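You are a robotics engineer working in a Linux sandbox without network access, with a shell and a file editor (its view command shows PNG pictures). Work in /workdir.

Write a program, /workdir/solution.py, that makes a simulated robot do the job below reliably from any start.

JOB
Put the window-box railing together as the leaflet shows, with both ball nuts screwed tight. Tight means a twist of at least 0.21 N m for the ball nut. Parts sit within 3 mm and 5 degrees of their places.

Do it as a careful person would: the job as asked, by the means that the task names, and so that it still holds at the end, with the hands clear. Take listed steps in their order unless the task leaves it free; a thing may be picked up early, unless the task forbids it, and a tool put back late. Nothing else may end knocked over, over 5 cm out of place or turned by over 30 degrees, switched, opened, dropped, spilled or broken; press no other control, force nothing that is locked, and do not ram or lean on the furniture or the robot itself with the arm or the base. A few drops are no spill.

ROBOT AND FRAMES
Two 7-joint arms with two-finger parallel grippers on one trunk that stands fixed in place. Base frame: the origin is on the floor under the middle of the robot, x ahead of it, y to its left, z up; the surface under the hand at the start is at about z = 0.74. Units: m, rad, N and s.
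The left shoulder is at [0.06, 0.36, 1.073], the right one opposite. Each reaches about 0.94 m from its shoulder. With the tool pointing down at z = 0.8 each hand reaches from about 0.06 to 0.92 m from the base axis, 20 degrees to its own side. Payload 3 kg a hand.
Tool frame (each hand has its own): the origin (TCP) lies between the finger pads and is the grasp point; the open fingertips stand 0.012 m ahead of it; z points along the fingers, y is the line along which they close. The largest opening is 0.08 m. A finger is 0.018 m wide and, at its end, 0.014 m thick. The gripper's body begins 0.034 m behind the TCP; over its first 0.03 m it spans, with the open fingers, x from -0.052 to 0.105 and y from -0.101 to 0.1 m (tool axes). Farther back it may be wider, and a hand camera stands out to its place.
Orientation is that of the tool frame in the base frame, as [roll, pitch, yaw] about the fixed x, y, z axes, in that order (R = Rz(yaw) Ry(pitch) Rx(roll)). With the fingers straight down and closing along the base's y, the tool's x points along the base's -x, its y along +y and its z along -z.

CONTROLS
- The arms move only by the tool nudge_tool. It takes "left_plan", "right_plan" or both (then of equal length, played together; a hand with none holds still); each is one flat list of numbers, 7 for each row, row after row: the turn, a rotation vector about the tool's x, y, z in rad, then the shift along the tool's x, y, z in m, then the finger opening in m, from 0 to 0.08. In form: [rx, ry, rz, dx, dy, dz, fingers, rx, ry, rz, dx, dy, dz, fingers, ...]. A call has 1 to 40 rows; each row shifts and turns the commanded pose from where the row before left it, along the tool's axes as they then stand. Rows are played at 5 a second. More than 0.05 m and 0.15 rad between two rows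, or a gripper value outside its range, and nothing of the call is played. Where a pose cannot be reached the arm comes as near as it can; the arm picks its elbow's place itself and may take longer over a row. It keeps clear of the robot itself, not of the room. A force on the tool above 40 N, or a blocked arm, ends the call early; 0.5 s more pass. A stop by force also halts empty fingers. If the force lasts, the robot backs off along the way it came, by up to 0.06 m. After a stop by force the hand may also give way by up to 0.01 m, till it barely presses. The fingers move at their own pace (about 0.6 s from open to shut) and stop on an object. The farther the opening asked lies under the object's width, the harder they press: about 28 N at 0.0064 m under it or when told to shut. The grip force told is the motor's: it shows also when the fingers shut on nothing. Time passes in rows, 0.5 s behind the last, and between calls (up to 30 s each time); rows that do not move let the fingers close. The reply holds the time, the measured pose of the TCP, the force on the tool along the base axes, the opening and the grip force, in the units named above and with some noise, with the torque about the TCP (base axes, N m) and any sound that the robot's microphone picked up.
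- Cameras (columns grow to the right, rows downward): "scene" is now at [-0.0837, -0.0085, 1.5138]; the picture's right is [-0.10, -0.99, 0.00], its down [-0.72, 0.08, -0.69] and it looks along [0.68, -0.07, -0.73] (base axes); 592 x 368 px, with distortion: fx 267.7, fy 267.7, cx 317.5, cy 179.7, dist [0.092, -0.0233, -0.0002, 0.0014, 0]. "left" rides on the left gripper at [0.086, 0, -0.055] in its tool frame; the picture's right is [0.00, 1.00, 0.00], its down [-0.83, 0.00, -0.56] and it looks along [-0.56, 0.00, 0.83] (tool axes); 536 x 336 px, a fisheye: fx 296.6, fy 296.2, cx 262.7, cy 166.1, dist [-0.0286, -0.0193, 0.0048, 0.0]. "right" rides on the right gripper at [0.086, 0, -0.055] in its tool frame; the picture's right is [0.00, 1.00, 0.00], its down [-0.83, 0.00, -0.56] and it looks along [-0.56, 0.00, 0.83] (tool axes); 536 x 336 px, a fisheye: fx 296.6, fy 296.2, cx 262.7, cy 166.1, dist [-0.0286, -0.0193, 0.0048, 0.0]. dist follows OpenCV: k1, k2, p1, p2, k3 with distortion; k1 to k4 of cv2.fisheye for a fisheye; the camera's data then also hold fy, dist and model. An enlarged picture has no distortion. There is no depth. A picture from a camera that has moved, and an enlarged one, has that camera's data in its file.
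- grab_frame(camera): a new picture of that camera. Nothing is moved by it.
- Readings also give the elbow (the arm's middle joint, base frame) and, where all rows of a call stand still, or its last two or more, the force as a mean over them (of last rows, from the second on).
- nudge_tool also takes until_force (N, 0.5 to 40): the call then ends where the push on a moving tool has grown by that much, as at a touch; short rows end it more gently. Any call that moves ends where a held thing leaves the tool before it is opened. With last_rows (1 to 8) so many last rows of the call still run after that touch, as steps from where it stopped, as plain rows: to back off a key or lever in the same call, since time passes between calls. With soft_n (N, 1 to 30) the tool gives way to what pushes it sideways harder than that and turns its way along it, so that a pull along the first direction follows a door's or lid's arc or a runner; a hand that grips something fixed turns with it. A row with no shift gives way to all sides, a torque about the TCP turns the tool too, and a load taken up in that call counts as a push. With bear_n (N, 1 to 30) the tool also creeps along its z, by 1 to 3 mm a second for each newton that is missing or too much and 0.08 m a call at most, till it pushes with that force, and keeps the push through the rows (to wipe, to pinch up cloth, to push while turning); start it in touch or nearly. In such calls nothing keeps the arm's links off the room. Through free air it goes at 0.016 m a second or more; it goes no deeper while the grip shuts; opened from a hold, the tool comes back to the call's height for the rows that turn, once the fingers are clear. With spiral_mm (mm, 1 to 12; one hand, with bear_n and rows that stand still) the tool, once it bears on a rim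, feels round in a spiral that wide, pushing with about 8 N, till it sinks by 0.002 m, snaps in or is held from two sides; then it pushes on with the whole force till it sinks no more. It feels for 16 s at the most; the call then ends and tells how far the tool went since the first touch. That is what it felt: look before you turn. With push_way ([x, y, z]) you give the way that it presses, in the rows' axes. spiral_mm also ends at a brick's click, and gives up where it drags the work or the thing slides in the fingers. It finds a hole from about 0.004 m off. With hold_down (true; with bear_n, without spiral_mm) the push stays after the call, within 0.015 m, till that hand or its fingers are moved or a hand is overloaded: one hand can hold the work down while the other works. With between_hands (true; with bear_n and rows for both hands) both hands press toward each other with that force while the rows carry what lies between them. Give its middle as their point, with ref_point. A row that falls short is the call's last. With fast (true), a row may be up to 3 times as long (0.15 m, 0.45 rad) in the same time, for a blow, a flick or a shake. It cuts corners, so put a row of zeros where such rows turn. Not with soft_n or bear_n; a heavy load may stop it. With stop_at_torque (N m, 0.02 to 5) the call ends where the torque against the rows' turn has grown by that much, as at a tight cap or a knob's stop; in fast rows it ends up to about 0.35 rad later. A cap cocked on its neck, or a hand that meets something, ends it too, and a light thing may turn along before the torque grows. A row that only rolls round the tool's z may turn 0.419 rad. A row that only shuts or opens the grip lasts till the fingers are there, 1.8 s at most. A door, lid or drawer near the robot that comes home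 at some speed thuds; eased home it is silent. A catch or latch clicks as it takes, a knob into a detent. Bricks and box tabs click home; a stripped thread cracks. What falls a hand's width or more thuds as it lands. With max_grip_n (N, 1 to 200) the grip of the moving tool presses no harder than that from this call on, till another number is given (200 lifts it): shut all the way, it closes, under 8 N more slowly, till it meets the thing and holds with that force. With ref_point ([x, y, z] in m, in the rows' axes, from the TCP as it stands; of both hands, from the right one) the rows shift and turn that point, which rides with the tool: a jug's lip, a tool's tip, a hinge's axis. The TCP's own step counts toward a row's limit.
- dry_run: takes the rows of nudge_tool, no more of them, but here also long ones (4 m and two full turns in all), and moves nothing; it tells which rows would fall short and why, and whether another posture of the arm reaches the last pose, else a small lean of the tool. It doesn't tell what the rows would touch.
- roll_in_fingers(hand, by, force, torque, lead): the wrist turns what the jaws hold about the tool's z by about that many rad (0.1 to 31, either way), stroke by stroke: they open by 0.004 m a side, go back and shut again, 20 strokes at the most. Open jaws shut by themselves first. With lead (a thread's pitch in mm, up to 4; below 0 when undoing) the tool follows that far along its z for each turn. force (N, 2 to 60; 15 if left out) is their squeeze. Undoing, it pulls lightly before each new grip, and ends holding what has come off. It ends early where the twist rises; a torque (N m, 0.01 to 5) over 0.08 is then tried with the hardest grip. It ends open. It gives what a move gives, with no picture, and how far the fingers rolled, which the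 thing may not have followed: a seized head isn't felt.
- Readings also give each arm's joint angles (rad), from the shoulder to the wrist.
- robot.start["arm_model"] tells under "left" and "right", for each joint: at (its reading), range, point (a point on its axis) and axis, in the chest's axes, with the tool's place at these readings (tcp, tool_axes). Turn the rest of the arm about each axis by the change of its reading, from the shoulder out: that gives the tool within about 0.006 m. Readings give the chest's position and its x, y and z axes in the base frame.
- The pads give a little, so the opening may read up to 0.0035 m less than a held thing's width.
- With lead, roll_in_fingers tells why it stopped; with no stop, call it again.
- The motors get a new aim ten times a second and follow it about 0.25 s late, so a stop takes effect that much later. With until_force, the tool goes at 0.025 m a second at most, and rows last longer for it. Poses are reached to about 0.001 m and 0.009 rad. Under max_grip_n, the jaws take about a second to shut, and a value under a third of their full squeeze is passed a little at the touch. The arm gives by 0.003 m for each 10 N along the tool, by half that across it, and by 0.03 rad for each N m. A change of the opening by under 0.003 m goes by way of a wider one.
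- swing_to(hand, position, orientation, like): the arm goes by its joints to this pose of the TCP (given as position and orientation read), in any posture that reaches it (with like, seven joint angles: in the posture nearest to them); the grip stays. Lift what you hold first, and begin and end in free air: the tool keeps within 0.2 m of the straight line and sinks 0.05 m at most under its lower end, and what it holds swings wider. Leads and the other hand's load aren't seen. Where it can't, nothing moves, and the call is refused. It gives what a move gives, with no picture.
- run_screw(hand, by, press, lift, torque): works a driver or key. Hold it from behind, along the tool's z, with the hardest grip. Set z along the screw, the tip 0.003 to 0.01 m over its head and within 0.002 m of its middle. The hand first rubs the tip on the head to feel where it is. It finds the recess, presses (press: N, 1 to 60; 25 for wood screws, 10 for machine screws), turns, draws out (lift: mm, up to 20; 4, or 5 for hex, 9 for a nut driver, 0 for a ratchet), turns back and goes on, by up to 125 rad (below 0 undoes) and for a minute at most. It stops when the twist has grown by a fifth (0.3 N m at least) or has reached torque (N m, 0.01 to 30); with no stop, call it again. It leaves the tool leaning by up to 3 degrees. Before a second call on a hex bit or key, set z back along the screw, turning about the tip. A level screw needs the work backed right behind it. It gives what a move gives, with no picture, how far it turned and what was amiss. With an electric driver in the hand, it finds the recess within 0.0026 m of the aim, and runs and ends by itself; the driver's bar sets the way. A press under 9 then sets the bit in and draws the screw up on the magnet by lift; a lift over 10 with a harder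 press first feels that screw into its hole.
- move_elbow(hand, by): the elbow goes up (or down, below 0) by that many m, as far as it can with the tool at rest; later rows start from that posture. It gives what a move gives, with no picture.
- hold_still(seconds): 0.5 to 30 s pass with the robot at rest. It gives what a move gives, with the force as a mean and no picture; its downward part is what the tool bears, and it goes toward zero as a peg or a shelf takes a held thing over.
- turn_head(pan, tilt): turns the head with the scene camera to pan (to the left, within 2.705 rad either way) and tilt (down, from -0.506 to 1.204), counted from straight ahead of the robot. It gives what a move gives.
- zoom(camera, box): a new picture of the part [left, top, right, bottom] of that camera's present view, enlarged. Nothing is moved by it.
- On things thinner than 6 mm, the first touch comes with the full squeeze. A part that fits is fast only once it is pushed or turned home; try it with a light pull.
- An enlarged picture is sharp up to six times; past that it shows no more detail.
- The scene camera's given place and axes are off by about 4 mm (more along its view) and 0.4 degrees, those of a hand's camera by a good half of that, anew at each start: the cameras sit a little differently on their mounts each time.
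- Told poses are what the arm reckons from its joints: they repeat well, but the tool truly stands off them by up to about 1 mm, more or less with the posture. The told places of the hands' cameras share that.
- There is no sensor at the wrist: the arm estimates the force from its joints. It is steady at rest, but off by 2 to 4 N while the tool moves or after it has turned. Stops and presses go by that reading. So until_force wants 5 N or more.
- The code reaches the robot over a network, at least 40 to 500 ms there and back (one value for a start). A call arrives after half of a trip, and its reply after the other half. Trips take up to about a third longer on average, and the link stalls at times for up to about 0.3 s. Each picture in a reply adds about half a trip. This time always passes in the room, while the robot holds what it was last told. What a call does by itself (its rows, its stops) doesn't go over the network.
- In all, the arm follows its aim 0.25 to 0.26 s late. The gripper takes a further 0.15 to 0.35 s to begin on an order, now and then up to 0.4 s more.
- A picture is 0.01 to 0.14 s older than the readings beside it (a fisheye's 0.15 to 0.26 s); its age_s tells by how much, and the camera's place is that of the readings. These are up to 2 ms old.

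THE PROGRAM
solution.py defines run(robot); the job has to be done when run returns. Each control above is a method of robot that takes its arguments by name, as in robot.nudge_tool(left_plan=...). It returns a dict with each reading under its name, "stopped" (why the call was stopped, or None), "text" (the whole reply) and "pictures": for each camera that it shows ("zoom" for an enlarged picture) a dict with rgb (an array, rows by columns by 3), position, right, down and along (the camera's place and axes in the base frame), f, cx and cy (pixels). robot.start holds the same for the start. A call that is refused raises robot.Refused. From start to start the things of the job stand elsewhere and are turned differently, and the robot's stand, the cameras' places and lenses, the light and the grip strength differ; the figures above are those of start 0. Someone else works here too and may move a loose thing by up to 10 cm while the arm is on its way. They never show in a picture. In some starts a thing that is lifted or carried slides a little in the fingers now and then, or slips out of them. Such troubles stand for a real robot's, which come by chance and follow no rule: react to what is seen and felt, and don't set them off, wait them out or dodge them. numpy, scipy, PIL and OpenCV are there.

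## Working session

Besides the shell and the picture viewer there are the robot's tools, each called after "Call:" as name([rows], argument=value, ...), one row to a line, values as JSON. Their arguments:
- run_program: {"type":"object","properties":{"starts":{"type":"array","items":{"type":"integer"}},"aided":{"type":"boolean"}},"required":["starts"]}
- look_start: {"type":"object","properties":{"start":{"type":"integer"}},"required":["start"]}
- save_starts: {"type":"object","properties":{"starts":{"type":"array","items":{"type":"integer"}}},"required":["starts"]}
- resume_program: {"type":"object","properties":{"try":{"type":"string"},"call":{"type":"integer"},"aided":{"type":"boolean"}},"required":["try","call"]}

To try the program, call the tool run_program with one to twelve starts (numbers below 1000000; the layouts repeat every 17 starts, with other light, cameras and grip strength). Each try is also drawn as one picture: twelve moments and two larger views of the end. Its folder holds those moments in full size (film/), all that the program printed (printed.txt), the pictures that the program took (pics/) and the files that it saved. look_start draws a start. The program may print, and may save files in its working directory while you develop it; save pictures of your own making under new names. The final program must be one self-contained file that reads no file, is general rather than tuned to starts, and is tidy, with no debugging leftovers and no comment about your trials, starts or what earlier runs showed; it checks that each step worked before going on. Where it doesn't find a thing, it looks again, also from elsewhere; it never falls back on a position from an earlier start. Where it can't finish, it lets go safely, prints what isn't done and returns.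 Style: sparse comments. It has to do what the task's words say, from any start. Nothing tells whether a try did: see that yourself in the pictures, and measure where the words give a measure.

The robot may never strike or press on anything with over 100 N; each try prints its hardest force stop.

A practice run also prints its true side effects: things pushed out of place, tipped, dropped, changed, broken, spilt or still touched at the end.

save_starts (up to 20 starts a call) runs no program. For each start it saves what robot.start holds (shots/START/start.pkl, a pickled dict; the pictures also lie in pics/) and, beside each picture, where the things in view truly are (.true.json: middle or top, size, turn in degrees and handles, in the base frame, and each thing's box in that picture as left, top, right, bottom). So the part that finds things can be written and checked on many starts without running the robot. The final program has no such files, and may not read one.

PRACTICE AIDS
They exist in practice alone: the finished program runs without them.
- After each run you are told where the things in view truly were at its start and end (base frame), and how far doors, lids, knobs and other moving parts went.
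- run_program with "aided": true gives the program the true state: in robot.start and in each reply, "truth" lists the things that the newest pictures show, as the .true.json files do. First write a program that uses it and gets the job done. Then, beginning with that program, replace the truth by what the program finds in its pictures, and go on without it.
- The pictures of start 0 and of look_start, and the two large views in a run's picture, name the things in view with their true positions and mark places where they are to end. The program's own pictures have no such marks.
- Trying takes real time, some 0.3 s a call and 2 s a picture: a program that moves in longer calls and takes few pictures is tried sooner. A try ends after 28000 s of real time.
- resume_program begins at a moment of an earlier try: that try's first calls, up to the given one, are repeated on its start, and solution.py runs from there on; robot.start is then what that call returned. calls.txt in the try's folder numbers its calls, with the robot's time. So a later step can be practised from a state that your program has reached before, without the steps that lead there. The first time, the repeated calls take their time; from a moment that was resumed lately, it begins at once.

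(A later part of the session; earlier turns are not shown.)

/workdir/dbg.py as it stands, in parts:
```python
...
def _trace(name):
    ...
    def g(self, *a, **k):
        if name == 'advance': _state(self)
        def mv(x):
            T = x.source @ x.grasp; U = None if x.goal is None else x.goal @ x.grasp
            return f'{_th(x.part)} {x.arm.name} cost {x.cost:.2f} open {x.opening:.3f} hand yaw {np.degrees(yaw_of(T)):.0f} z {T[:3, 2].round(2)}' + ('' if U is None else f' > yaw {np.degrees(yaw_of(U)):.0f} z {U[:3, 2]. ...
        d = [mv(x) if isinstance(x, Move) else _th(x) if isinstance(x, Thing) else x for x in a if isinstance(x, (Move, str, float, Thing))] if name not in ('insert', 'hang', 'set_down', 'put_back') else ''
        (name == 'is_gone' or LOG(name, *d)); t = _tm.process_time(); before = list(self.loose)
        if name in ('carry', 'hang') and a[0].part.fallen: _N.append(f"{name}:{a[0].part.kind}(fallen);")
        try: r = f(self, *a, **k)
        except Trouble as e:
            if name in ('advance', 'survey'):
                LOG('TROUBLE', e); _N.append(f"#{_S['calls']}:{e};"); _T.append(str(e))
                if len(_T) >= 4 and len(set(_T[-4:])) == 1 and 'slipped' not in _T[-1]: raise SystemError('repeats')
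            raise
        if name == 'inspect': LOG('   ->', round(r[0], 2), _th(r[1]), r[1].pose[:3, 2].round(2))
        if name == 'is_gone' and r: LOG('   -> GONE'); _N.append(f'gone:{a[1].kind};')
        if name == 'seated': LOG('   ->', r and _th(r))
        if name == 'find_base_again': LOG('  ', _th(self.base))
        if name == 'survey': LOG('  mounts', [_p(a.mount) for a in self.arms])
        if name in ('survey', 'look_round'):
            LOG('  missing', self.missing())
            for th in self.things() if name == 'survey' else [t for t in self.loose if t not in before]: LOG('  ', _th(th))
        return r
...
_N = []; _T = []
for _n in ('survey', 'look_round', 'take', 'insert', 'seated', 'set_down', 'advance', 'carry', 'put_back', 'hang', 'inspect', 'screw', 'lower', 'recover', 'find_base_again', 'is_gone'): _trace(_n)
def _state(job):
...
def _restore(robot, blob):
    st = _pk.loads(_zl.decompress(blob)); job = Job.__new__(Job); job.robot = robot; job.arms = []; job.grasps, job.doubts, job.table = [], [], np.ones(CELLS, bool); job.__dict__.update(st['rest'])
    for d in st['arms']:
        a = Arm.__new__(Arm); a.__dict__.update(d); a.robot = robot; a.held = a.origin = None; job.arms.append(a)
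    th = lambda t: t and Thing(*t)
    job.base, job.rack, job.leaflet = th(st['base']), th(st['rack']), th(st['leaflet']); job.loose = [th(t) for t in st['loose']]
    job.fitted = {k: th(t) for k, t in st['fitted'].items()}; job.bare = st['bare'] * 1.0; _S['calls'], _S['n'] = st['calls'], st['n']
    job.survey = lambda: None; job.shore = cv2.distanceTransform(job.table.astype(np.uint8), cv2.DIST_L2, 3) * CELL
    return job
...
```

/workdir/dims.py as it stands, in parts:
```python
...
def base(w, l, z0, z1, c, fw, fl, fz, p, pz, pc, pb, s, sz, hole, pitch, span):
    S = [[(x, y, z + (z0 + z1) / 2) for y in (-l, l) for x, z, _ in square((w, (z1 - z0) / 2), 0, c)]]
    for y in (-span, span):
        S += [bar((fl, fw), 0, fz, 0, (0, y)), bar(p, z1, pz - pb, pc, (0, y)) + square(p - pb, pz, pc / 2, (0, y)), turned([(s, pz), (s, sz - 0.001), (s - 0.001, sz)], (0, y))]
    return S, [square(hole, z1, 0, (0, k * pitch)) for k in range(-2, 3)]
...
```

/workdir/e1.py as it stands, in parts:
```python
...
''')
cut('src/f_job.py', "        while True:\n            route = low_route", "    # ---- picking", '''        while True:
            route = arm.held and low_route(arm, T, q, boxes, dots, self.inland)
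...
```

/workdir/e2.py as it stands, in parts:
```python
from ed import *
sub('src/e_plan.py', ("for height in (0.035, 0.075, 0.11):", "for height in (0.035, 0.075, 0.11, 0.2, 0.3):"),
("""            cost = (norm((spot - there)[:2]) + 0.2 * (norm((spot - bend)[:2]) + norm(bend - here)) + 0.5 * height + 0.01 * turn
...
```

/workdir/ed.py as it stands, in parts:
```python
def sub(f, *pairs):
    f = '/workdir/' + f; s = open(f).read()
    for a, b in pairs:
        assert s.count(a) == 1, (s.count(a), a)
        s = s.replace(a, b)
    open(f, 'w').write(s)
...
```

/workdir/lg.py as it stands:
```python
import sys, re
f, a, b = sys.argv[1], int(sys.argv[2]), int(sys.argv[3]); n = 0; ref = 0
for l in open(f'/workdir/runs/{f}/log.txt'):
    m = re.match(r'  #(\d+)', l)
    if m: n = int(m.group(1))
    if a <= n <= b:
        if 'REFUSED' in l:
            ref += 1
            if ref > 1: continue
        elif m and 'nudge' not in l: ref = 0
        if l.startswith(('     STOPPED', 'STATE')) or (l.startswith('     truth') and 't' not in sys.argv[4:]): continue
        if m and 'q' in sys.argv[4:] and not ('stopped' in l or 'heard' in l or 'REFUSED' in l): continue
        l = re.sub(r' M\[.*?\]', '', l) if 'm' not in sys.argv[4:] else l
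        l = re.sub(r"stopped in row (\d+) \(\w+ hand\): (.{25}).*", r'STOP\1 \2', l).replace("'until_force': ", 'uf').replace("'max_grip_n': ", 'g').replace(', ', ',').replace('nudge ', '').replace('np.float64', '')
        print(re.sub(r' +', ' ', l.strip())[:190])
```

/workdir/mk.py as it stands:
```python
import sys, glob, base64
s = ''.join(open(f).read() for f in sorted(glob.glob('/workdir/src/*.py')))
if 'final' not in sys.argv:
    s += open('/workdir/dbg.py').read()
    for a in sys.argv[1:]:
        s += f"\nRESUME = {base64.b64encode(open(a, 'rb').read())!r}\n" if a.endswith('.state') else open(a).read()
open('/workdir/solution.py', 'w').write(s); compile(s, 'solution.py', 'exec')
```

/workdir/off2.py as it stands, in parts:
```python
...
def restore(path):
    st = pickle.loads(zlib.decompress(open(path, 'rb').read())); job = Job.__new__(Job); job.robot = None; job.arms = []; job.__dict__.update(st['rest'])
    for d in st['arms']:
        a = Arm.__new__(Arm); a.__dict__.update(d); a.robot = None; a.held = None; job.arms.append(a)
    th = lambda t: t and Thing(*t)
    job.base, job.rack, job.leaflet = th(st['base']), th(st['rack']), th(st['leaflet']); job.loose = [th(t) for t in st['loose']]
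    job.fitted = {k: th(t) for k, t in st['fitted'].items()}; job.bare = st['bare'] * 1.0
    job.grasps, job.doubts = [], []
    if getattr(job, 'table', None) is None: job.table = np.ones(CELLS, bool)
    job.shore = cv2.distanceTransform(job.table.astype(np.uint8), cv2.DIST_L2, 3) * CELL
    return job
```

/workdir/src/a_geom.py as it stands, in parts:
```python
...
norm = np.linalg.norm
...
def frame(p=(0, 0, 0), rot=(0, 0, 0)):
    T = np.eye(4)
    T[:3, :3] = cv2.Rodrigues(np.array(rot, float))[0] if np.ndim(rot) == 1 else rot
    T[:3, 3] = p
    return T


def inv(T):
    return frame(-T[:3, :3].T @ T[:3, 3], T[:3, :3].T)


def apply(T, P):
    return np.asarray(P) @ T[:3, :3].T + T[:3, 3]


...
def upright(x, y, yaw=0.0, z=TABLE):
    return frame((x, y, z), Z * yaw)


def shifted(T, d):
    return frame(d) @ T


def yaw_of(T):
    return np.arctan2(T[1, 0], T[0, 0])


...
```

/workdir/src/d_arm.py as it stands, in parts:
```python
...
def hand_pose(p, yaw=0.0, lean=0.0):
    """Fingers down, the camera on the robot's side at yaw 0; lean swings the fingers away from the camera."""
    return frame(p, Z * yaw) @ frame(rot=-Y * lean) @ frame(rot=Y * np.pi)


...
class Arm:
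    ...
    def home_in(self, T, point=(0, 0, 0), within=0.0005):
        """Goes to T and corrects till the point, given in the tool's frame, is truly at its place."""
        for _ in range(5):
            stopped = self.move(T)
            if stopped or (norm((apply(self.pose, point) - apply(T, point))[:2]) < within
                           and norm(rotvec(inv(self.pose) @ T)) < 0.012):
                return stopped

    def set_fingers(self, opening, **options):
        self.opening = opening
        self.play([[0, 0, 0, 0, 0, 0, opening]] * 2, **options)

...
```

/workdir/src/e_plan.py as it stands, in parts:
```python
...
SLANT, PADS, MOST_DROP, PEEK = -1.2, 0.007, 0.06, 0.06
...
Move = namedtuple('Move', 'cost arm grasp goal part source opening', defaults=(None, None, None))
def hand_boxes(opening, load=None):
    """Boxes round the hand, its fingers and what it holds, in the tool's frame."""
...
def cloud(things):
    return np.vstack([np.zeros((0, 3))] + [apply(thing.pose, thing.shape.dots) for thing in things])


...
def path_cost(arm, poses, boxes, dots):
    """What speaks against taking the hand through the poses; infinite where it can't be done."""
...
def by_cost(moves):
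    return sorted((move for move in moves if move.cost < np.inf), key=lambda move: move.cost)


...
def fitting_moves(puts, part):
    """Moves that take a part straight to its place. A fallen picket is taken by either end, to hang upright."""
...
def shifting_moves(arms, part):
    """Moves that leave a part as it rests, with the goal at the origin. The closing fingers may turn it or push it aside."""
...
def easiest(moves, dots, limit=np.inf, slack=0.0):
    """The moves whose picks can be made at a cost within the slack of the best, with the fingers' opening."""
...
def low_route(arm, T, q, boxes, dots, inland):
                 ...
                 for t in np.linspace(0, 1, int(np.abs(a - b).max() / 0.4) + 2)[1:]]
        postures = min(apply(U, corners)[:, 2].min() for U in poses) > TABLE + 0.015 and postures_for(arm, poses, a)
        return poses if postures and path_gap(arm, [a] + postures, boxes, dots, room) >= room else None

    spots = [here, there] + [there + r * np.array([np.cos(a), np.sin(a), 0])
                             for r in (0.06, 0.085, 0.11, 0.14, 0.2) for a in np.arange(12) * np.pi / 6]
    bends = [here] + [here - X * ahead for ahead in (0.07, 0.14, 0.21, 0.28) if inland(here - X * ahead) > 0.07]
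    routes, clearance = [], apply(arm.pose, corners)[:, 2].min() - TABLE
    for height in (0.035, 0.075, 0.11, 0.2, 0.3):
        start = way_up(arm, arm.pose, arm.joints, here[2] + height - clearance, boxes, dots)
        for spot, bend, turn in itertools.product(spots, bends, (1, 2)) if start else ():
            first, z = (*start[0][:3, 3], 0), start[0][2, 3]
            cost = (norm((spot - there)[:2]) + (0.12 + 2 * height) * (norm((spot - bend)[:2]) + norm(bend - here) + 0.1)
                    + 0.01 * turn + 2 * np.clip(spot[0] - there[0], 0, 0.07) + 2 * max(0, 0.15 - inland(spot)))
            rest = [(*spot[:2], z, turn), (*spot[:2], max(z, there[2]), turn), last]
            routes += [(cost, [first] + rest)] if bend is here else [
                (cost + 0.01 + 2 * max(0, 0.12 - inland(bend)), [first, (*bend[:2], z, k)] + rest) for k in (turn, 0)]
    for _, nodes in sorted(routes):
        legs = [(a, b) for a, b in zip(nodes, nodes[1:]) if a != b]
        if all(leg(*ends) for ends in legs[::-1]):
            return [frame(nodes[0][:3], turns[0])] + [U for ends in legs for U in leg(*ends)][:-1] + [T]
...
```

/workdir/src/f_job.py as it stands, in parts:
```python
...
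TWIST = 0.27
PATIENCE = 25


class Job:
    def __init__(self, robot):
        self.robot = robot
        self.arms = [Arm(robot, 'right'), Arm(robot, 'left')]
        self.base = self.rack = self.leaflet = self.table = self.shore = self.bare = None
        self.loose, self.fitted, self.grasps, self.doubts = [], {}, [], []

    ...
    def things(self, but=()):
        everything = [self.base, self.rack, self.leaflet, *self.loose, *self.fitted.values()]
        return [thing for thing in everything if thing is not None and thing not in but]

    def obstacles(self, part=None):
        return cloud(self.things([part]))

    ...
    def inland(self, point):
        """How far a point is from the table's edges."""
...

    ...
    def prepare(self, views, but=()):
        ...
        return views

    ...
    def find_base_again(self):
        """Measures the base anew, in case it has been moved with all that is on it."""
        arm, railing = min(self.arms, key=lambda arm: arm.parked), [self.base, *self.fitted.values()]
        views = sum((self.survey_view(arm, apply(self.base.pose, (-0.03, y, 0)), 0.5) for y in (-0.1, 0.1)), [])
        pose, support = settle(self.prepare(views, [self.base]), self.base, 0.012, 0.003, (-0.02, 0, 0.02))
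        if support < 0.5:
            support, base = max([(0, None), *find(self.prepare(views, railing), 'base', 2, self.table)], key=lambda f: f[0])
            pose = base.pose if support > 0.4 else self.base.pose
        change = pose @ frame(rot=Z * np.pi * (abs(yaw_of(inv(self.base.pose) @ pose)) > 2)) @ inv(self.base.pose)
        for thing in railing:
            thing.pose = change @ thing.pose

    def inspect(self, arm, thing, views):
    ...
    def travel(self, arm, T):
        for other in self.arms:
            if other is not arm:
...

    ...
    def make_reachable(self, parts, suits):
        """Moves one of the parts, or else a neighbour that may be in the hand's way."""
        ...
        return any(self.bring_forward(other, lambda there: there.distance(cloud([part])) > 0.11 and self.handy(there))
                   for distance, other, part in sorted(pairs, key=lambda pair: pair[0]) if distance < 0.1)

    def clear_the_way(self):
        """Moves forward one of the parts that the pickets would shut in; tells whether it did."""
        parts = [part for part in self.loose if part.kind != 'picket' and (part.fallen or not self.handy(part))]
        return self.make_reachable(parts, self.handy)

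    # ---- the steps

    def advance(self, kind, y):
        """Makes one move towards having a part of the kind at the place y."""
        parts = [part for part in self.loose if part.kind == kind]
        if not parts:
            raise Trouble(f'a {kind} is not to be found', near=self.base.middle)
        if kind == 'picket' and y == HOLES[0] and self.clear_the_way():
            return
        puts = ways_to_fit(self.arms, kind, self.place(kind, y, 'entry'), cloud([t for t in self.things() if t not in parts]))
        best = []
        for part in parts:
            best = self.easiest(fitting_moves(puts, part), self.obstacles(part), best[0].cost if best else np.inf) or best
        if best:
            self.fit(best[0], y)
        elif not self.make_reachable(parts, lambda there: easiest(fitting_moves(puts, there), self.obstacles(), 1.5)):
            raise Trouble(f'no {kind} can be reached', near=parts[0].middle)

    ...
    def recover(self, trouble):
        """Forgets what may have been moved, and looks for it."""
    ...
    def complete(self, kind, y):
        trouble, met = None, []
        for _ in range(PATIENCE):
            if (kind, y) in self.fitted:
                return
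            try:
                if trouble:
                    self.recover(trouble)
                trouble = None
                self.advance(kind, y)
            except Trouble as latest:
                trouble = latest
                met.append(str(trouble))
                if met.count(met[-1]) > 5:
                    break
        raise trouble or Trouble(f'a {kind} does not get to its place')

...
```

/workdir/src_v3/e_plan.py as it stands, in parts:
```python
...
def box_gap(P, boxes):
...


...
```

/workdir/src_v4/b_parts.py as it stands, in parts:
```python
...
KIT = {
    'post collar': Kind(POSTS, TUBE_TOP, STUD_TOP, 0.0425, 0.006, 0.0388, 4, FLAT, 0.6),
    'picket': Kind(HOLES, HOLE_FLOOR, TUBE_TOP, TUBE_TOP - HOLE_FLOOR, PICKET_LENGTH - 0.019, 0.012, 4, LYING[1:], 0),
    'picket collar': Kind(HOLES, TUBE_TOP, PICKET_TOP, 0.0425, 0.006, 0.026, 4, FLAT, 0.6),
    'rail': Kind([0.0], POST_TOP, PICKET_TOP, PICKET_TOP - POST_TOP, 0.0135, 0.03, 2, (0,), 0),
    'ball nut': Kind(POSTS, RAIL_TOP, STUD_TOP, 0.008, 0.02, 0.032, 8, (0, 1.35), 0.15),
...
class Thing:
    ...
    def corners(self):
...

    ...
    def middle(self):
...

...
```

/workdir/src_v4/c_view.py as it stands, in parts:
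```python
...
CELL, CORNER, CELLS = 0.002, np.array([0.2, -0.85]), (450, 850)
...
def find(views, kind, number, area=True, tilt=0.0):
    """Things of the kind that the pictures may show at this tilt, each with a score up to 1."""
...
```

```bash
cd /workdir && cat > e3.py <<'E'
from ed import *
sub('src/e_plan.py', ("for height in (0.035, 0.075, 0.11, 0.2, 0.3):", "for height, risk in ((0.035, 0.2), (0.075, 0.25), (0.11, 0.33), (0.2, 0.75), (0.3, 0.95)):"),
 ("(0.12 + 2 * height) * (norm((spot - bend)[:2]) + norm(bend - here) + 0.1)", "risk * (norm((spot - bend)[:2]) + norm(bend - here) + 0.1)"))
sub('src/f_job.py',
("""PATIENCE = 25
""", """PATIENCE = 25
HANDLE, HANDLE_OPENING = hand_pose((0, 0, 0.078), np.pi, SLANT) @ frame(-Z * 0.002), 0.026
SLIDES = [(-0.07, 0, 0), (-0.11, 0, 0), (0.06, 0, 0), (0.09, 0, 0), (0, 0.07, 0), (0, -0.07, 0)]
"""),
("self.shore = self.bare = None", "self.shore = self.bare = self.home = None"),
("""    def obstacles(self, part=None):""", """    def railing(self):
        return [self.base, *self.fitted.values()]

    def shift_railing(self, change):
        for thing in self.railing():
            thing.pose = change @ thing.pose

    def obstacles(self, part=None):"""),
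("""        arm, railing = min(self.arms, key=lambda arm: arm.parked), [self.base, *self.fitted.values()]
""", """        arm = min(self.arms, key=lambda arm: arm.parked)
"""),
("""            support, base = max([(0, None), *find(self.prepare(views, railing), 'base', 2, self.table)], key=lambda f: f[0])
            pose = base.pose if support > 0.4 else self.base.pose
        change = pose @ frame(rot=Z * np.pi * (abs(yaw_of(inv(self.base.pose) @ pose)) > 2)) @ inv(self.base.pose)
        for thing in railing:
            thing.pose = change @ thing.pose
""", """            found = find(self.prepare(views, self.railing()), 'base', 2, self.table)
            pose = next((base.pose for score, base in found if score > 0.4), self.base.pose)
        half_turn = frame(rot=Z * np.pi * (abs(yaw_of(inv(self.base.pose) @ pose)) > 2))
        self.shift_railing(pose @ half_turn @ inv(self.base.pose))
"""),
("""    # ---- the steps
""", """    def slider(self, way):
        \"\"\"The arm that can best slide the railing that way by its middle picket, if there is room.\"\"\"
        if ('picket', 0.0) not in self.fitted:
            return None
        others, T = self.things(self.railing()), self.base.pose @ HANDLE
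        for other in others:
            gaps = [box_gap(apply(inv(self.base.pose), cloud([other]) - t * way), self.base.shape.boxes)
                    for t in np.linspace(0, 1, 9)]
            if min(gaps) < min(0.012, gaps[0] - 0.001):
                return None
        if min(self.inland(corner + way) for corner in self.base.corners[::5]) < 0.04:
            return None
        poses = [T @ frame(-Z * 0.055), T, shifted(T, way), shifted(T, way) @ frame(-Z * 0.055)]
        moves = by_cost(Move(path_cost(arm, poses, hand_boxes(HANDLE_OPENING), cloud(others)), arm, T, None) for arm in self.arms)
        return moves[0].arm if moves else None

    def slide(self, arm, way):
        T = self.base.pose @ HANDLE
        arm.opening = HANDLE_OPENING
        self.travel(arm, T @ frame(-Z * 0.055))
        arm.home_in(T @ frame(-Z * 0.03), within=0.001)
        arm.move(T, step=0.01, until_force=8)
        arm.set_fingers(0, max_grip_n=200)
        start = arm.pose
        if abs(arm.width - KIT['picket'].width) < 0.004:
            arm.move(shifted(start, way), step=0.005, until_force=30)
        self.shift_railing(frame((arm.pose - start)[:3, 3] * (1, 1, 0)))
        arm.set_fingers(HANDLE_OPENING)
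        arm.move(arm.pose @ frame(-Z * 0.055))
        self.find_base_again()

    def open_up(self, parts):
        \"\"\"Slides the railing away from a part that it shuts in; tells whether there was a way.\"\"\"
        best, limit = None, np.inf
        for way in np.array(SLIDES):
            arm = self.slider(way)
            self.shift_railing(frame(way))
            for part in parts if arm else ():
                for move in easiest(shifting_moves(self.arms, part), self.obstacles(part), limit - 0.1)[:1]:
                    best, limit = (arm, way), move.cost
            self.shift_railing(frame(-way))
        if best:
            self.home = self.base.middle if self.home is None else self.home
            self.slide(*best)
        return bool(best)

    def slide_home(self):
        way = (self.home - self.base.middle) * (1, 1, 0)
        arm = self.slider(way)
        if arm:
            self.home = None
            self.slide(arm, way)

    # ---- the steps
"""),
("""        elif not self.make_reachable(parts, lambda there: easiest(fitting_moves(puts, there), self.obstacles(), 1.5)):
""", """        elif not (self.make_reachable(parts, lambda there: easiest(fitting_moves(puts, there), self.obstacles(), 1.5))
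                  or self.open_up(parts)):
"""),
("""            if (kind, y) in self.fitted:
                return
            try:
                if trouble:
                    self.recover(trouble)
                trouble = None
                self.advance(kind, y)
""", """            try:
                if trouble:
                    self.recover(trouble)
                trouble = None
                if (kind, y) in self.fitted:
                    return self.home is None or self.slide_home()
                self.advance(kind, y)
"""))
sub('dbg.py', ("'recover', 'find_base_again', 'is_gone')", "'recover', 'find_base_again', 'is_gone', 'slide')"),
 ("job.grasps, job.doubts, job.table = [], [], np.ones(CELLS, bool);", "job.grasps, job.doubts, job.table, job.home = [], [], np.ones(CELLS, bool), None;"),
 ("        if name in ('carry', 'hang') and", "        if name == 'slide': _N.append(f'slide{a[1].round(2)};')\n        if name in ('carry', 'hang') and"))
sub('off2.py', ("job.arms = []; job.__dict__", "job.arms = []; job.home = None; job.__dict__"))
E
python3 e3.py && cat > t21.py <<'E'
from off2 import *
class Done(Exception): pass
for path in sys.argv[1:]:
    job = restore(path); job.grasps = []; t = time.time()
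    kind, y = next((k, y) for k in KIT for y in KIT[k].places if (k, y) not in job.fitted); print(path, kind, y, [((p.middle - job.base.middle)[:2].round(3), round(p.tilt, 1)) for p in job.loose if p.kind == kind])
    def fit_(m, y): print('  fit', m.arm.name, round(m.cost, 2), (m.source @ m.grasp)[:3, 2].round(2)); raise Done
    def carry(m, there):
        print('  carry', m.part.kind, m.arm.name, round(m.cost, 2), (m.source @ m.grasp)[:3, 2].round(2), (there.middle - job.base.middle)[:2].round(3), round(m.opening, 3), round(time.time() - t))
        m.part.pose = there.pose if there.tilt > 0.7 else upright(*there.middle[:2], yaw_of(there.pose))
    def slide(arm, way): print('  slide', arm.name, way, round(time.time() - t)); job.shift_railing(frame(way))
    job.fit, job.carry, job.slide = fit_, carry, slide
    try:
        for _ in range(6): job.advance(kind, y)
    except (Done, Trouble) as e: print('  end', e, round(time.time() - t))
E
ls runs/028_start44/*.state | tail -4; ls runs/027_start20/*.state | tail -4;  ls runs/027_start25/*.state | tail -4; ls runs/022_start9/*.state | tail -3
(python3 t21.py runs/028_start44/s0661.state runs/027_start25/s0679.state > o1.txt & python3 t21.py runs/027_start20/s0305.state runs/022_start9/s0965.state > o2.txt; wait); cat o1.txt o2.txt
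```

```text
runs/028_start44/s0661.state
runs/028_start44/s0665.state
runs/028_start44/s0680.state
runs/028_start44/s0697.state
runs/027_start20/s0515.state
runs/027_start20/s0537.state
runs/027_start20/s0558.state
runs/027_start20/s0579.state
runs/027_start25/s0679.state
runs/027_start25/s0683.state
runs/027_start25/s0687.state
runs/027_start25/s0691.state
runs/022_start9/s0931.state
runs/022_start9/s0948.state
runs/022_start9/s0965.state
runs/028_start44/s0661.state finial 0.112 [(array([ 0.041, -0.091]), np.float64(1.6))]
  slide right [-0.11  0.    0.  ] 47
  carry finial right 1.42 [-0.16  0.25 -0.96] [-0.046 -0.36 ] 0.067 56
  carry finial right 1.05 [-0.41  0.   -0.91] [-0.071 -0.29 ] 0.042 57
  fit right 0.49 [ 0.  0. -1.]
  end  58
runs/027_start25/s0679.state finial 0.112 [(array([0.038, 0.225]), np.float64(1.6))]
  slide left [ 0.   -0.07  0.  ] 54
  carry finial left 0.44 [ 0.  0. -1.] [-0.145 -0.114] 0.042 56
  carry finial right 1.01 [ 0.    0.52 -0.85] [-0.146 -0.254] 0.042 57
  fit right 0.46 [ 0. -0. -1.]
  end  57
runs/027_start20/s0305.state picket 0.112 [(array([-0.052,  0.024]), np.float64(1.6))]
  carry finial right 0.72 [ 0.15  0.   -0.99] [-0.169 -0.22 ] 0.032 10
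  carry ball nut left 0.01 [ 0. -0. -1.] [-0.195  0.13 ] 0.052 19
  slide left [0.09 0.   0.  ] 26
  fit left 0.0 [ 0. -0. -1.]
  end  27
runs/022_start9/s0965.state finial 0.112 [(array([ 0.05 , -0.106]), np.float64(1.6))]
  slide right [-0.11  0.    0.  ] 39
  carry finial right 1.41 [-0.13  0.27 -0.96] [-0.023 -0.325] 0.075 46
  carry finial left 1.57 [ 0.21 -0.21 -0.96] [-0.073 -0.324] 0.042 47
  fit right 0.37 [ 0.  0. -1.]
  end  47
```

```bash
cd /workdir && python3 mk.py runs/028_start44/s0661.state
```

```text
(no output)
```

Call:
resume_program(try="028_start44", call=661)

```text
start 44: the program ran to its end; ended at 1659 s after 114 calls; force stops 0; side effects: none; picture: runs/030_start44/film.png
truly, at the start (base frame, m): picket middle [0.524, 0.306, 0.848], turned -95.0 degrees; small collar middle [0.446, -0.186, 0.748], turned -100.0 degrees; finial middle [0.592, -0.439, 0.768], turned 172.0 degrees; picket middle [0.576, 0.301, 0.848], turned -95.0 degrees; small collar middle [0.665, -0.377, 0.748], turned 32.0 degrees; finial middle [0.735, -0.256, 0.768], turned 129.0 degrees; picket middle [0.628, 0.296, 0.848], turned -95.0 degrees; small collar middle [0.511, -0.283, 0.748], turned -43.0 degrees; finial middle [0.734, -0.458, 0.768], turned -8.0 degrees; picket middle [0.68, 0.292, 0.848], turned -95.0 degrees; small collar middle [0.517, -0.345, 0.748], turned 66.0 degrees; finial middle [0.583, -0.532, 0.768], turned -60.0 degrees; picket middle [0.731, 0.287, 0.848], turned -95.0 degrees; small collar middle [0.585, -0.295, 0.748], turned -106.0 degrees; finial middle [0.735, -0.083, 0.768], turned -112.0 degrees; top rail middle [0.527, -0.045, 0.747], turned 95.0 degrees
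truly, at the end (base frame, m): picket middle [0.643, 0.058, 0.852], turned -100.0 degrees; small collar middle [0.624, -0.051, 0.794], turned -10.0 degrees; finial middle [0.623, -0.051, 0.958], turned -100.0 degrees; picket middle [0.652, 0.114, 0.852], turned -10.0 degrees; small collar middle [0.643, 0.059, 0.794], turned 80.0 degrees; finial middle [0.634, 0.004, 0.958], turned 80.0 degrees; picket middle [0.623, -0.051, 0.851], turned -100.0 degrees; small collar middle [0.614, -0.107, 0.794], turned -10.0 degrees; finial middle [0.651, 0.112, 0.958], turned 170.0 degrees; picket middle [0.633, 0.004, 0.851], turned -8.0 degrees; small collar middle [0.633, 0.004, 0.794], turned 80.0 degrees; finial middle [0.613, -0.106, 0.958], turned -100.0 degrees; picket middle [0.613, -0.106, 0.851], turned -100.0 degrees; small collar middle [0.652, 0.115, 0.794], turned -100.0 degrees; finial middle [0.642, 0.058, 0.958], turned -100.0 degrees; top rail middle [0.633, 0.003, 0.923], turned 80.0 degrees
The railing is assembled.
slide[-0.11  0.    0.  ]; carry:finial(fallen); carry:finial(fallen); #702:a finial slipped out of the fingers; carry:finial(fallen); carry:finial(fallen); slide[ 0.1  0.  -0. ]; calls 775 pictures 119 sim 1659.4 real 499 cpu 77 rss 372
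```

```bash
cd /workdir && python3 lg.py 030_start44 661 775 | cut -c1-170
```

```text
#662 1439.8 l 1 p[0.6412,0.0558,1.0395] w0.0325 F[0.8,0.0,-1.0] q[-0.0,1.7,0.0,1.1,-1.1]
#663 1442.8 swing l p[0.3001,0.6191,1.15] w0.0325 F[-1.3,-1.8,0.1] q[0.0,2.5,0.0,1.3,-0.2]
#664 1446.5 swing r p[0.587,0.0015,1.0001] w0.0505 F[3.5,1.6,-3.5] q[0.0,2.2,-2.0,0.7,-0.7]
#665 1447.8 r 4 p[0.5868,0.001,0.8386] w0.0264 F[3.3,2.9,-3.8] q[0.0,2.1,-2.2,0.9,-0.4]
#666 1448.7 r 1 p[0.6102,0.0012,0.8291] w0.0264 F[2.6,0.6,-4.0] q[0.0,2.0,-2.2,0.9,-0.4]
#667 1450.5 r 3 {uf8} p[0.6369,0.0005,0.8197] w0.0264 F[-2.4,1.5,1.0] q[0.0,1.9,-2.3,0.8,-0.4]
#668 1451.8 r 2 {g200} p[0.6369,0.0002,0.8197] w0.0119 F[-3.6,0.2,0.9] q[0.0,1.9,-2.2,0.8,-0.4]
#669 1456.8 r 22 {uf30} p[0.5323,0.0006,0.8207] w0.0125 F[8.7,-2.2,3.8] q[0.1,2.2,-2.2,1.0,-0.4]
#670 1458.6 r 2 p[0.5322,0.0007,0.8205] w0.0264 F[1.1,-2.2,2.1] q[0.1,2.2,-2.2,1.0,-0.4]
#671 1459.5 r 2 p[0.476,0.0014,0.8399] w0.0264 F[1.1,-0.9,-1.0] q[0.1,2.4,-2.1,1.0,-0.4]
find_base_again
#672 1461.5 r 4 p[0.4749,0.0019,1.0002] w0.08 F[-1.5,-2.4,0.1] q[0.1,2.4,-1.9,0.9,-0.7]
#673 1465.0 swing r p[0.4248,-0.0979,1.1427] w0.08 F[-2.5,-0.9,2.9] q[-0.0,2.1,0.2,1.5,0.5]
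#676 1467.7 swing r p[0.4251,0.1022,1.1421] w0.08 F[-2.7,0.1,0.5] q[0.0,1.6,0.2,1.6,0.8]
base [ 0.5372 -0. 0.8425] yaw -9 tilt 0
advance finial 0.112
carry finial [ 0.6813 -0.0899 0.751 ] yaw -177 tilt 90 right cost 1.06 open 0.042 hand yaw -87 z [-0.02 0.41 -0.91] > yaw -144 z [ 0.33 0.24 -0.91] at [ 0.467 -0.373 0.75
take finial [ 0.6813 -0.0899 0.751 ] yaw -177 tilt 90 right cost 1.06 open 0.042 hand yaw -87 z [-0.02 0.41 -0.91] > yaw -144 z [ 0.33 0.24 -0.91] at [ 0.467 -0.373 0.751
#679 1482.8 swing r p[0.6862,-0.1822,0.9593] w0.08 F[-2.4,-1.6,5.3] q[-0.0,1.8,0.5,0.9,-1.8]
fit v103_aim settle finial d[-0.2,-0.1,-0.0,0.0,0.0,6.5] s 0.91 like 0.98 cl 0.85
#682 1485.8 r 6 p[0.6827,-0.1138,0.8025] w0.042 F[-1.3,-2.0,4.3] q[0.1,1.8,0.6,0.6,-1.8]
#683 1488.4 r 3 {uf8} p[0.6806,-0.0925,0.7569] w0.042 F[1.5,0.6,-1.6] q[0.1,1.7,0.6,0.6,-1.8]
#684 1489.8 r 2 {g200} p[0.6808,-0.0924,0.7568] w0.022 F[1.4,0.8,-1.1] q[0.1,1.7,0.6,0.6,-1.8]
#685 1490.7 r 2 p[0.6806,-0.0921,0.7709] w0.022 F[0.4,2.3,-3.2] q[0.1,1.7,0.6,0.6,-1.8]
set_down
#686 1498.1 r 21 p[0.4872,-0.3567,0.8074] w0.022 F[-0.8,0.7,-0.6] q[0.2,2.5,1.8,0.2,-2.3]
#687 1498.9 r 1 p[0.488,-0.3581,0.7968] w0.022 F[-1.6,-0.9,0.3] q[0.1,2.5,1.8,0.2,-2.3]
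#688 1501.5 r 9 {uf7} p[0.4882,-0.3573,0.7568] w0.022 F[-0.1,1.1,0.1] q[0.1,2.4,2.0,0.2,-2.6] ["STOP9 the force on the tool cha
#689 1502.9 r 2 {g200} p[0.4882,-0.3573,0.7568] w0.0328 F[0.5,1.3,-0.2] q[0.1,2.4,2.0,0.2,-2.6]
#690 1503.8 r 2 p[0.4703,-0.3707,0.8069] w0.0328 F[2.7,2.7,-0.6] q[0.1,2.6,1.8,0.2,-2.3]
look_round
#691 1507.8 swing r p[0.444,-0.3568,1.0705] w0.0328 F[0.9,2.5,-1.4] q[0.0,2.4,0.0,1.4,0.0]
inspect finial [ 0.4901 -0.3555 0.751 ] yaw 126 tilt 90
fit v105_inspect settle finial d[-0.3,0.4,0.0,0.0,-0.0,-101.8] s 0.26 like 0.71 cl 0.30
fit v105_inspect settle finial d[-0.1,-0.3,-0.0,-0.0,-0.0,-10.7] s 0.84 like 0.92 cl 0.82
-> 0.84 finial [ 0.49 -0.3558 0.751 ] yaw 126 tilt 90 [0.81 0.59 0. ]
missing {}
finial [ 0.49 -0.3558 0.751 ] yaw 126 tilt 90
advance finial 0.112
carry finial [ 0.49 -0.3558 0.751 ] yaw 126 tilt 90 right cost 0.98 open 0.042 hand yaw 36 z [-0.33 -0.24 -0.91] > yaw -9 z [ 0.82 -0.12 -0.56] at [ 0.445 -0.279 0.742] f
take finial [ 0.49 -0.3558 0.751 ] yaw 126 tilt 90 right cost 0.98 open 0.042 hand yaw 36 z [-0.33 -0.24 -0.91] > yaw -9 z [ 0.82 -0.12 -0.56] at [ 0.445 -0.279 0.742]
#695 1516.7 swing r p[0.5599,-0.3054,0.9598] w0.0328 F[0.7,2.6,-2.0] q[0.1,2.0,-0.2,1.3,-3.5]
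fit v106_aim settle finial d[-0.4,0.2,-0.0,-0.0,0.0,8.9] s 0.78 like 0.97 cl 0.90
#698 1519.7 r 6 p[0.5041,-0.3465,0.8025] w0.0418 F[0.9,3.4,-1.5] q[-0.0,2.3,-0.3,0.8,-3.5]
#699 1522.3 r 3 {uf8} p[0.4871,-0.3572,0.7563] w0.0418 F[0.8,-1.7,1.2] q[-0.0,2.3,-0.3,0.7,-3.4]
#700 1523.9 r 2 {g200} p[0.4872,-0.3572,0.7564] w0.022 F[1.2,-2.2,1.0] q[-0.0,2.3,-0.3,0.7,-3.4]
#701 1524.8 r 2 p[0.4868,-0.3576,0.771] w0.022 F[0.4,-1.7,-1.0] q[-0.0,2.4,-0.3,0.7,-3.4]
set_down
#702 1528.0 r 30 p[0.4845,-0.3538,0.8719] w0.0 F[0.5,0.5,-2.1] q[-0.0,2.4,-0.6,0.9,-3.0] ['STOP10 the held thing left the t
TROUBLE a finial slipped out of the fingers
recover
#703 1529.5 r 2 {g200} p[0.4854,-0.3538,0.8719] w0.0499 F[-0.7,-0.5,-2.3] q[-0.0,2.4,-0.6,0.9,-3.0]
look_round
#704 1530.7 r 3 p[0.4848,-0.3543,0.9997] w0.08 F[1.1,-0.2,-3.2] q[0.0,2.4,-0.5,1.2,-3.2]
#705 1535.8 swing r p[0.4395,-0.353,1.0701] w0.08 F[1.2,-0.5,0.4] q[0.0,2.4,0.0,1.4,0.0]
inspect finial [ 0.4837 -0.3664 0.751 ] yaw 142 tilt 90
fit v108_inspect settle finial d[0.1,-1.0,-0.0,0.0,-0.0,33.2] s 0.31 like 0.68 cl 0.31
fit v108_inspect settle finial d[0.2,-0.2,-0.0,0.0,-0.0,9.9] s 0.82 like 0.92 cl 0.81
-> 0.82 finial [ 0.4839 -0.3666 0.751 ] yaw 142 tilt 90 [0.61 0.79 0. ]
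missing {}
finial [ 0.4839 -0.3666 0.751 ] yaw 142 tilt 90
advance finial 0.112
carry finial [ 0.4839 -0.3666 0.751 ] yaw 142 tilt 90 right cost 0.00 open 0.042 hand yaw -128 z [ 0. 0. -1.] > yaw -144 z [-0. -0. -1.] at [ 0.491 -0.377 0.751] finial [
take finial [ 0.4839 -0.3666 0.751 ] yaw 142 tilt 90 right cost 0.00 open 0.042 hand yaw -128 z [ 0. 0. -1.] > yaw -144 z [-0. -0. -1.] at [ 0.491 -0.377 0.751]
#709 1541.5 swing r p[0.484,-0.3667,1.0005] w0.08 F[0.1,-0.9,-0.2] q[-0.0,2.6,-0.0,0.9,-0.9]
fit v109_aim settle finial d[-0.4,-0.1,-0.0,0.0,-0.0,-2.2] s 0.82 like 0.97 cl 0.81
#712 1544.8 r 7 p[0.4834,-0.3666,0.8052] w0.042 F[-1.9,-0.2,1.5] q[-0.0,2.6,0.0,0.3,-0.9]
#713 1547.3 r 3 {uf8} p[0.4841,-0.3658,0.7546] w0.042 F[1.6,-2.5,-1.2] q[-0.0,2.6,0.0,0.1,-0.9]
#714 1548.1 r 1 {uf8} p[0.4829,-0.3671,0.7544] w0.042 F[0.6,-0.3,0.9] q[-0.0,2.6,0.0,0.1,-0.9]
#715 1549.5 r 2 {g200} p[0.4829,-0.367,0.7544] w0.022 F[0.5,-0.3,0.9] q[-0.0,2.6,0.0,0.1,-0.9]
#716 1550.4 r 2 p[0.4831,-0.3671,0.7702] w0.022 F[0.4,0.3,-1.3] q[-0.0,2.6,0.0,0.2,-0.9]
set_down
#717 1552.1 r 5 p[0.5131,-0.3607,0.8046] w0.022 F[1.2,0.9,-3.1] q[-0.1,2.5,0.1,0.3,-0.7]
#718 1552.9 r 1 p[0.5129,-0.3608,0.7938] w0.022 F[1.1,0.2,-1.9] q[-0.1,2.5,0.1,0.3,-0.7]
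#719 1555.5 r 9 {uf7} p[0.5131,-0.3606,0.7546] w0.022 F[-1.2,0.0,1.3] q[-0.0,2.5,0.1,0.2,-0.7] ["STOP9 the force on the tool cha
#720 1556.8 r 2 {g200} p[0.5132,-0.3606,0.7546] w0.0328 F[-1.2,-0.3,1.0] q[-0.0,2.5,0.1,0.2,-0.7]
#721 1557.8 r 2 p[0.513,-0.3607,0.809] w0.0328 F[-2.4,3.1,0.5] q[-0.1,2.5,0.1,0.3,-0.7]
look_round
#722 1560.0 swing r p[0.4682,-0.3599,1.0701] w0.0328 F[0.2,2.7,-0.3] q[-0.0,2.3,-0.0,1.4,0.0]
inspect finial [ 0.5139 -0.36 0.751 ] yaw 127 tilt 90
fit v111_inspect settle finial d[-0.1,0.9,-0.0,-0.0,-0.0,-55.8] s 0.27 like 0.71 cl 0.32
fit v111_inspect settle finial d[-0.1,1.1,-0.0,-0.0,-0.0,-6.2] s 0.84 like 0.92 cl 0.81
-> 0.84 finial [ 0.5139 -0.3604 0.751 ] yaw 126 tilt 90 [0.81 0.59 0. ]
missing {}
finial [ 0.5139 -0.3604 0.751 ] yaw 126 tilt 90
advance finial 0.112
carry finial [ 0.5139 -0.3604 0.751 ] yaw 126 tilt 90 right cost 1.12 open 0.042 hand yaw 36 z [-0.33 -0.24 -0.91] > yaw -54 z [ 0.49 -0.67 -0.56] at [ 0.461 -0.349 0.742
take finial [ 0.5139 -0.3604 0.751 ] yaw 126 tilt 90 right cost 1.12 open 0.042 hand yaw 36 z [-0.33 -0.24 -0.91] > yaw -54 z [ 0.49 -0.67 -0.56] at [ 0.461 -0.349 0.742]
#726 1569.0 swing r p[0.5838,-0.3089,0.9596] w0.0328 F[-1.0,0.2,0.8] q[0.0,2.0,-0.2,1.3,-3.5]
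fit v112_aim settle finial d[0.2,0.5,-0.0,-0.0,0.0,2.6] s 0.84 like 0.97 cl 0.91
#729 1572.1 r 6 p[0.527,-0.3511,0.8019] w0.0418 F[-0.3,1.4,-0.2] q[0.0,2.2,-0.3,0.9,-3.5]
#730 1574.6 r 3 {uf8} p[0.5111,-0.3623,0.7571] w0.0418 F[0.4,-0.6,1.3] q[-0.0,2.3,-0.3,0.8,-3.5]
#731 1576.1 r 2 {g200} p[0.511,-0.3622,0.7571] w0.0217 F[0.0,0.0,1.2] q[-0.0,2.3,-0.3,0.8,-3.5]
#732 1577.0 r 2 p[0.5106,-0.3624,0.772] w0.0217 F[0.0,-0.5,0.6] q[-0.0,2.3,-0.3,0.8,-3.5]
set_down
#733 1585.4 r 33 p[0.46,-0.3476,0.8169] w0.0217 F[1.3,0.8,-1.8] q[-0.1,2.7,-1.7,0.9,-0.3]
#734 1586.1 r 1 p[0.46,-0.3478,0.8068] w0.0217 F[1.8,0.2,-2.9] q[-0.1,2.7,-1.7,0.9,-0.2]
#735 1588.7 r 9 {uf7} p[0.4609,-0.3472,0.7667] w0.0217 F[2.1,0.4,-0.2] q[-0.1,2.6,-1.8,0.9,-0.1] ["STOP9 the force on the tool cha
#736 1590.1 r 2 {g200} p[0.4609,-0.3472,0.7667] w0.0328 F[2.0,-0.1,-0.1] q[-0.1,2.6,-1.8,0.9,-0.1]
#737 1591.0 r 2 p[0.4336,-0.311,0.7971] w0.0328 F[-0.7,-1.3,2.2] q[-0.1,2.7,-1.6,0.9,-0.2]
look_round
#738 1592.6 r 5 p[0.4341,-0.3121,1.0005] w0.08 F[0.6,-1.3,0.7] q[-0.0,2.8,-1.3,1.1,-0.9]
#739 1595.1 swing r p[0.4186,-0.3529,1.0699] w0.08 F[-4.2,2.3,3.8] q[-0.0,2.4,0.0,1.4,0.0]
inspect finial [ 0.4617 -0.3489 0.7677] yaw 34 tilt 0
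fit v114_inspect settle finial d[0.3,-0.1,0.0,0.0,-0.0,-14.1] s 0.83 like 0.83 cl 0.82
fit v114_inspect settle finial d[-0.4,0.5,-0.0,0.0,-0.0,13.9] s 0.34 like 0.49 cl 0.26
-> 0.83 finial [ 0.4621 -0.3489 0.7678] yaw 36 tilt 0 [-0. -0. 1.]
missing {}
finial [ 0.4621 -0.3489 0.7678] yaw 36 tilt 0
advance finial 0.112
take finial [ 0.4621 -0.3489 0.7678] yaw 36 tilt 0 right cost 0.39 open 0.042 hand yaw -144 z [ 0. 0. -1.] > yaw -99 z [-0. -0. -1.] at [0.554 0.111 0.954]
#743 1600.0 swing r p[0.4616,-0.3487,1.0001] w0.08 F[-3.5,0.4,4.4] q[-0.0,2.6,-0.0,0.9,-0.6]
fit v115_aim settle finial d[0.4,-0.2,0.0,0.0,-0.0,0.1] s 0.83 like 0.93 cl 0.81
#746 1603.3 r 7 p[0.461,-0.349,0.8164] w0.042 F[-2.2,0.9,2.0] q[-0.0,2.7,0.0,0.3,-0.6]
#747 1605.8 r 3 {uf8} p[0.4618,-0.349,0.7658] w0.042 F[1.2,-1.6,2.5] q[-0.0,2.7,0.0,0.1,-0.6]
#748 1607.7 r 2 {g200} p[0.4618,-0.3491,0.7658] w0.0217 F[1.2,-1.7,2.0] q[-0.0,2.7,0.0,0.1,-0.6]
#749 1608.7 r 2 p[0.4613,-0.349,0.7809] w0.0217 F[-0.1,-1.5,1.2] q[-0.0,2.7,0.0,0.2,-0.6]
insert
#750 1621.3 r 36 p[0.5523,0.1114,1.0047] w0.0217 F[1.3,0.4,2.0] q[0.3,1.6,-0.2,1.1,-0.6]
fit v116_sight measure finial d[0.1,0.5,-0.7,-4.8,0.4,-1.0] s 0.76 like 0.97 cl 0.76
fit v116_sight measure finial d[0.0,-0.9,0.9,-14.8,2.3,-0.7] s 0.69 like 0.97 cl 0.66
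fit v116_sight sight picket d[0.1,-0.0,-0.0,7.0,10.4,1.1] s 0.95 like -0.20 cl 0.87
#753 1623.4 r 1 p[0.5541,0.1093,0.9868] w0.0217 F[-0.4,0.7,0.3] q[0.3,1.6,-0.2,1.0,-0.6]
#754 1625.4 r 7 {uf10} p[0.5545,0.1098,0.9556] w0.0217 F[0.8,-1.1,2.0] q[0.3,1.6,-0.2,1.0,-0.6]
#755 1626.7 r 2 {g200} p[0.5544,0.1095,0.954] w0.0328 F[0.3,-1.7,0.5] q[0.3,1.6,-0.2,1.0,-0.6]
#756 1627.7 r 2 p[0.5546,0.1092,1.0089] w0.0328 F[0.1,-1.4,-1.1] q[0.4,1.6,-0.2,1.1,-0.6]
seated finial 0.112
fit v117_seated seated finial d[1.3,-1.4,1.0,0.0,0.0,5.1] s 0.88 like 0.79 cl 0.82
-> finial [0.5549 0.1092 0.9583] yaw -8 tilt 0
slide
#759 1630.3 r 1 p[0.5543,0.1091,1.041] w0.0258 F[-0.3,-1.0,-0.3] q[0.4,1.5,-0.2,1.2,-0.6]
#760 1633.1 swing r p[0.4846,0.0081,1.0399] w0.0258 F[2.6,-2.9,-3.2] q[0.1,2.4,-1.7,1.0,-0.8]
#761 1634.7 r 5 p[0.4841,0.0075,0.839] w0.0258 F[2.2,-2.0,-1.3] q[0.0,2.3,-1.9,1.1,-0.4]
#762 1635.4 r 1 p[0.5077,0.0047,0.8288] w0.0258 F[2.6,0.2,-3.3] q[0.0,2.2,-1.9,1.0,-0.4]
#763 1637.6 r 3 {uf8} p[0.5337,-0.0001,0.8203] w0.0258 F[1.4,-1.7,-0.8] q[-0.0,2.2,-2.0,1.0,-0.4] ["STOP3 the force on the tool cha
#764 1639.0 r 2 {g200} p[0.5338,0.0003,0.8205] w0.0119 F[2.7,0.9,0.0] q[-0.0,2.2,-2.0,1.0,-0.4]
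#765 1643.7 r 21 {uf30} p[0.6311,0.0039,0.82] w0.0119 F[-12.4,0.0,3.8] q[-0.1,1.9,-2.0,0.9,-0.5]
#766 1645.8 r 2 p[0.631,0.0036,0.82] w0.0258 F[-1.9,-1.5,0.3] q[-0.1,1.9,-2.0,0.9,-0.5]
#767 1646.8 r 2 p[0.5857,0.0095,0.8389] w0.0258 F[-0.9,-0.4,0.0] q[-0.0,2.0,-2.0,0.9,-0.5]
find_base_again
#768 1648.2 r 4 p[0.585,0.0094,0.9994] w0.08 F[-3.7,-0.6,2.3] q[-0.0,2.1,-1.8,0.8,-0.8]
#769 1651.6 swing r p[0.5096,-0.09,1.1421] w0.08 F[-4.2,-1.0,5.3] q[-0.1,1.8,0.1,1.6,0.5]
#772 1654.7 swing r p[0.5397,0.1081,1.1424] w0.08 F[-5.5,-0.2,5.4] q[0.0,1.0,0.2,1.8,0.7]
base [0.6333 0.0031 0.8425] yaw -10 tilt 0
#775 1659.4 swing r p[0.2994,-0.6201,1.1502] w0.08 F[-5.2,-2.6,6.3] q[0.0,2.5,0.0,1.3,-0.2]
```

View /workdir/runs/030_start44/film.png

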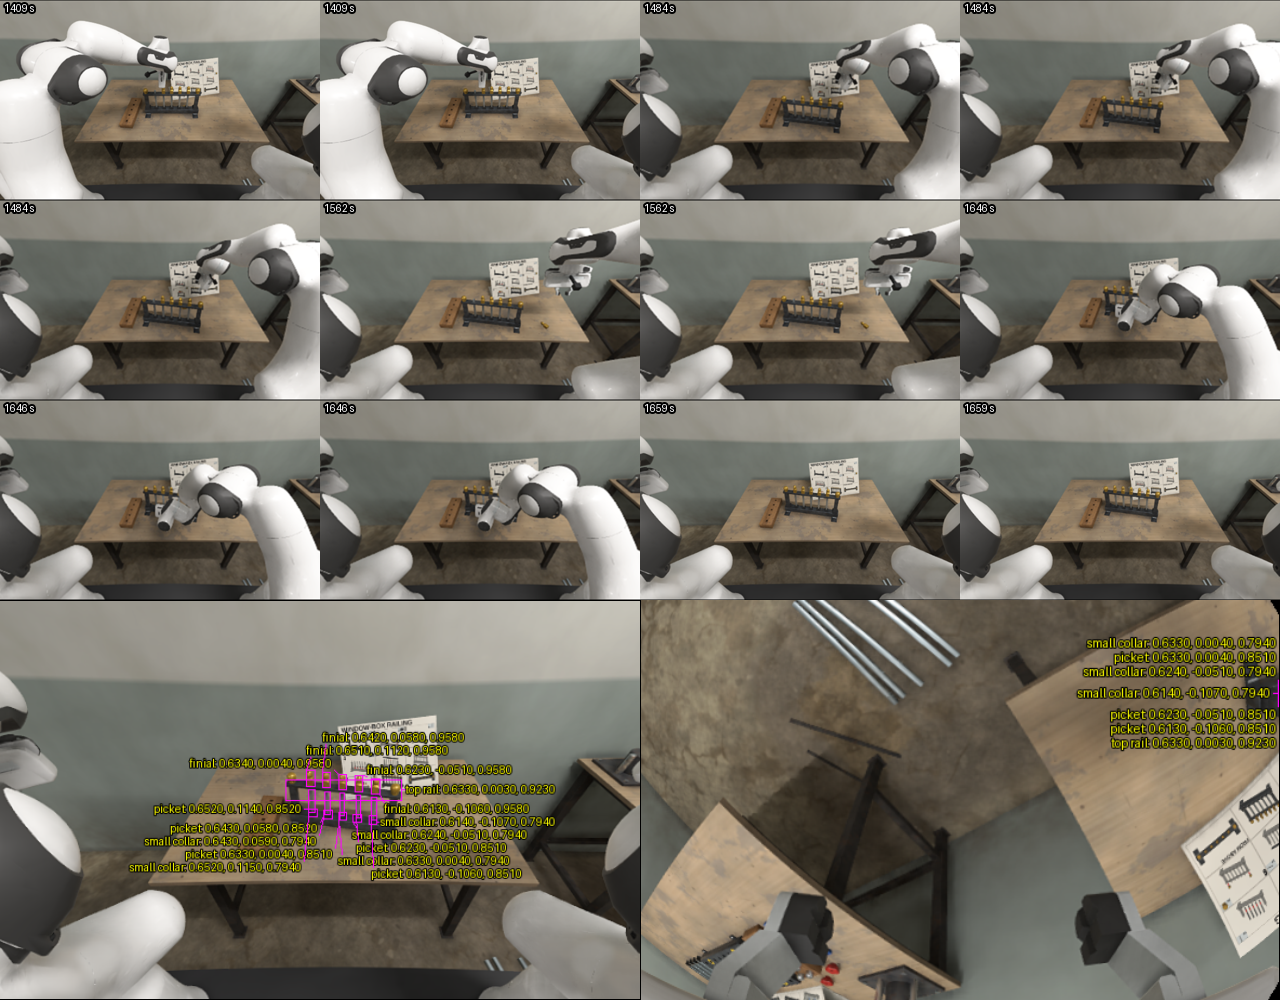

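```bash
cd /workdir && python3 mk.py
```

```text
(no output)
```

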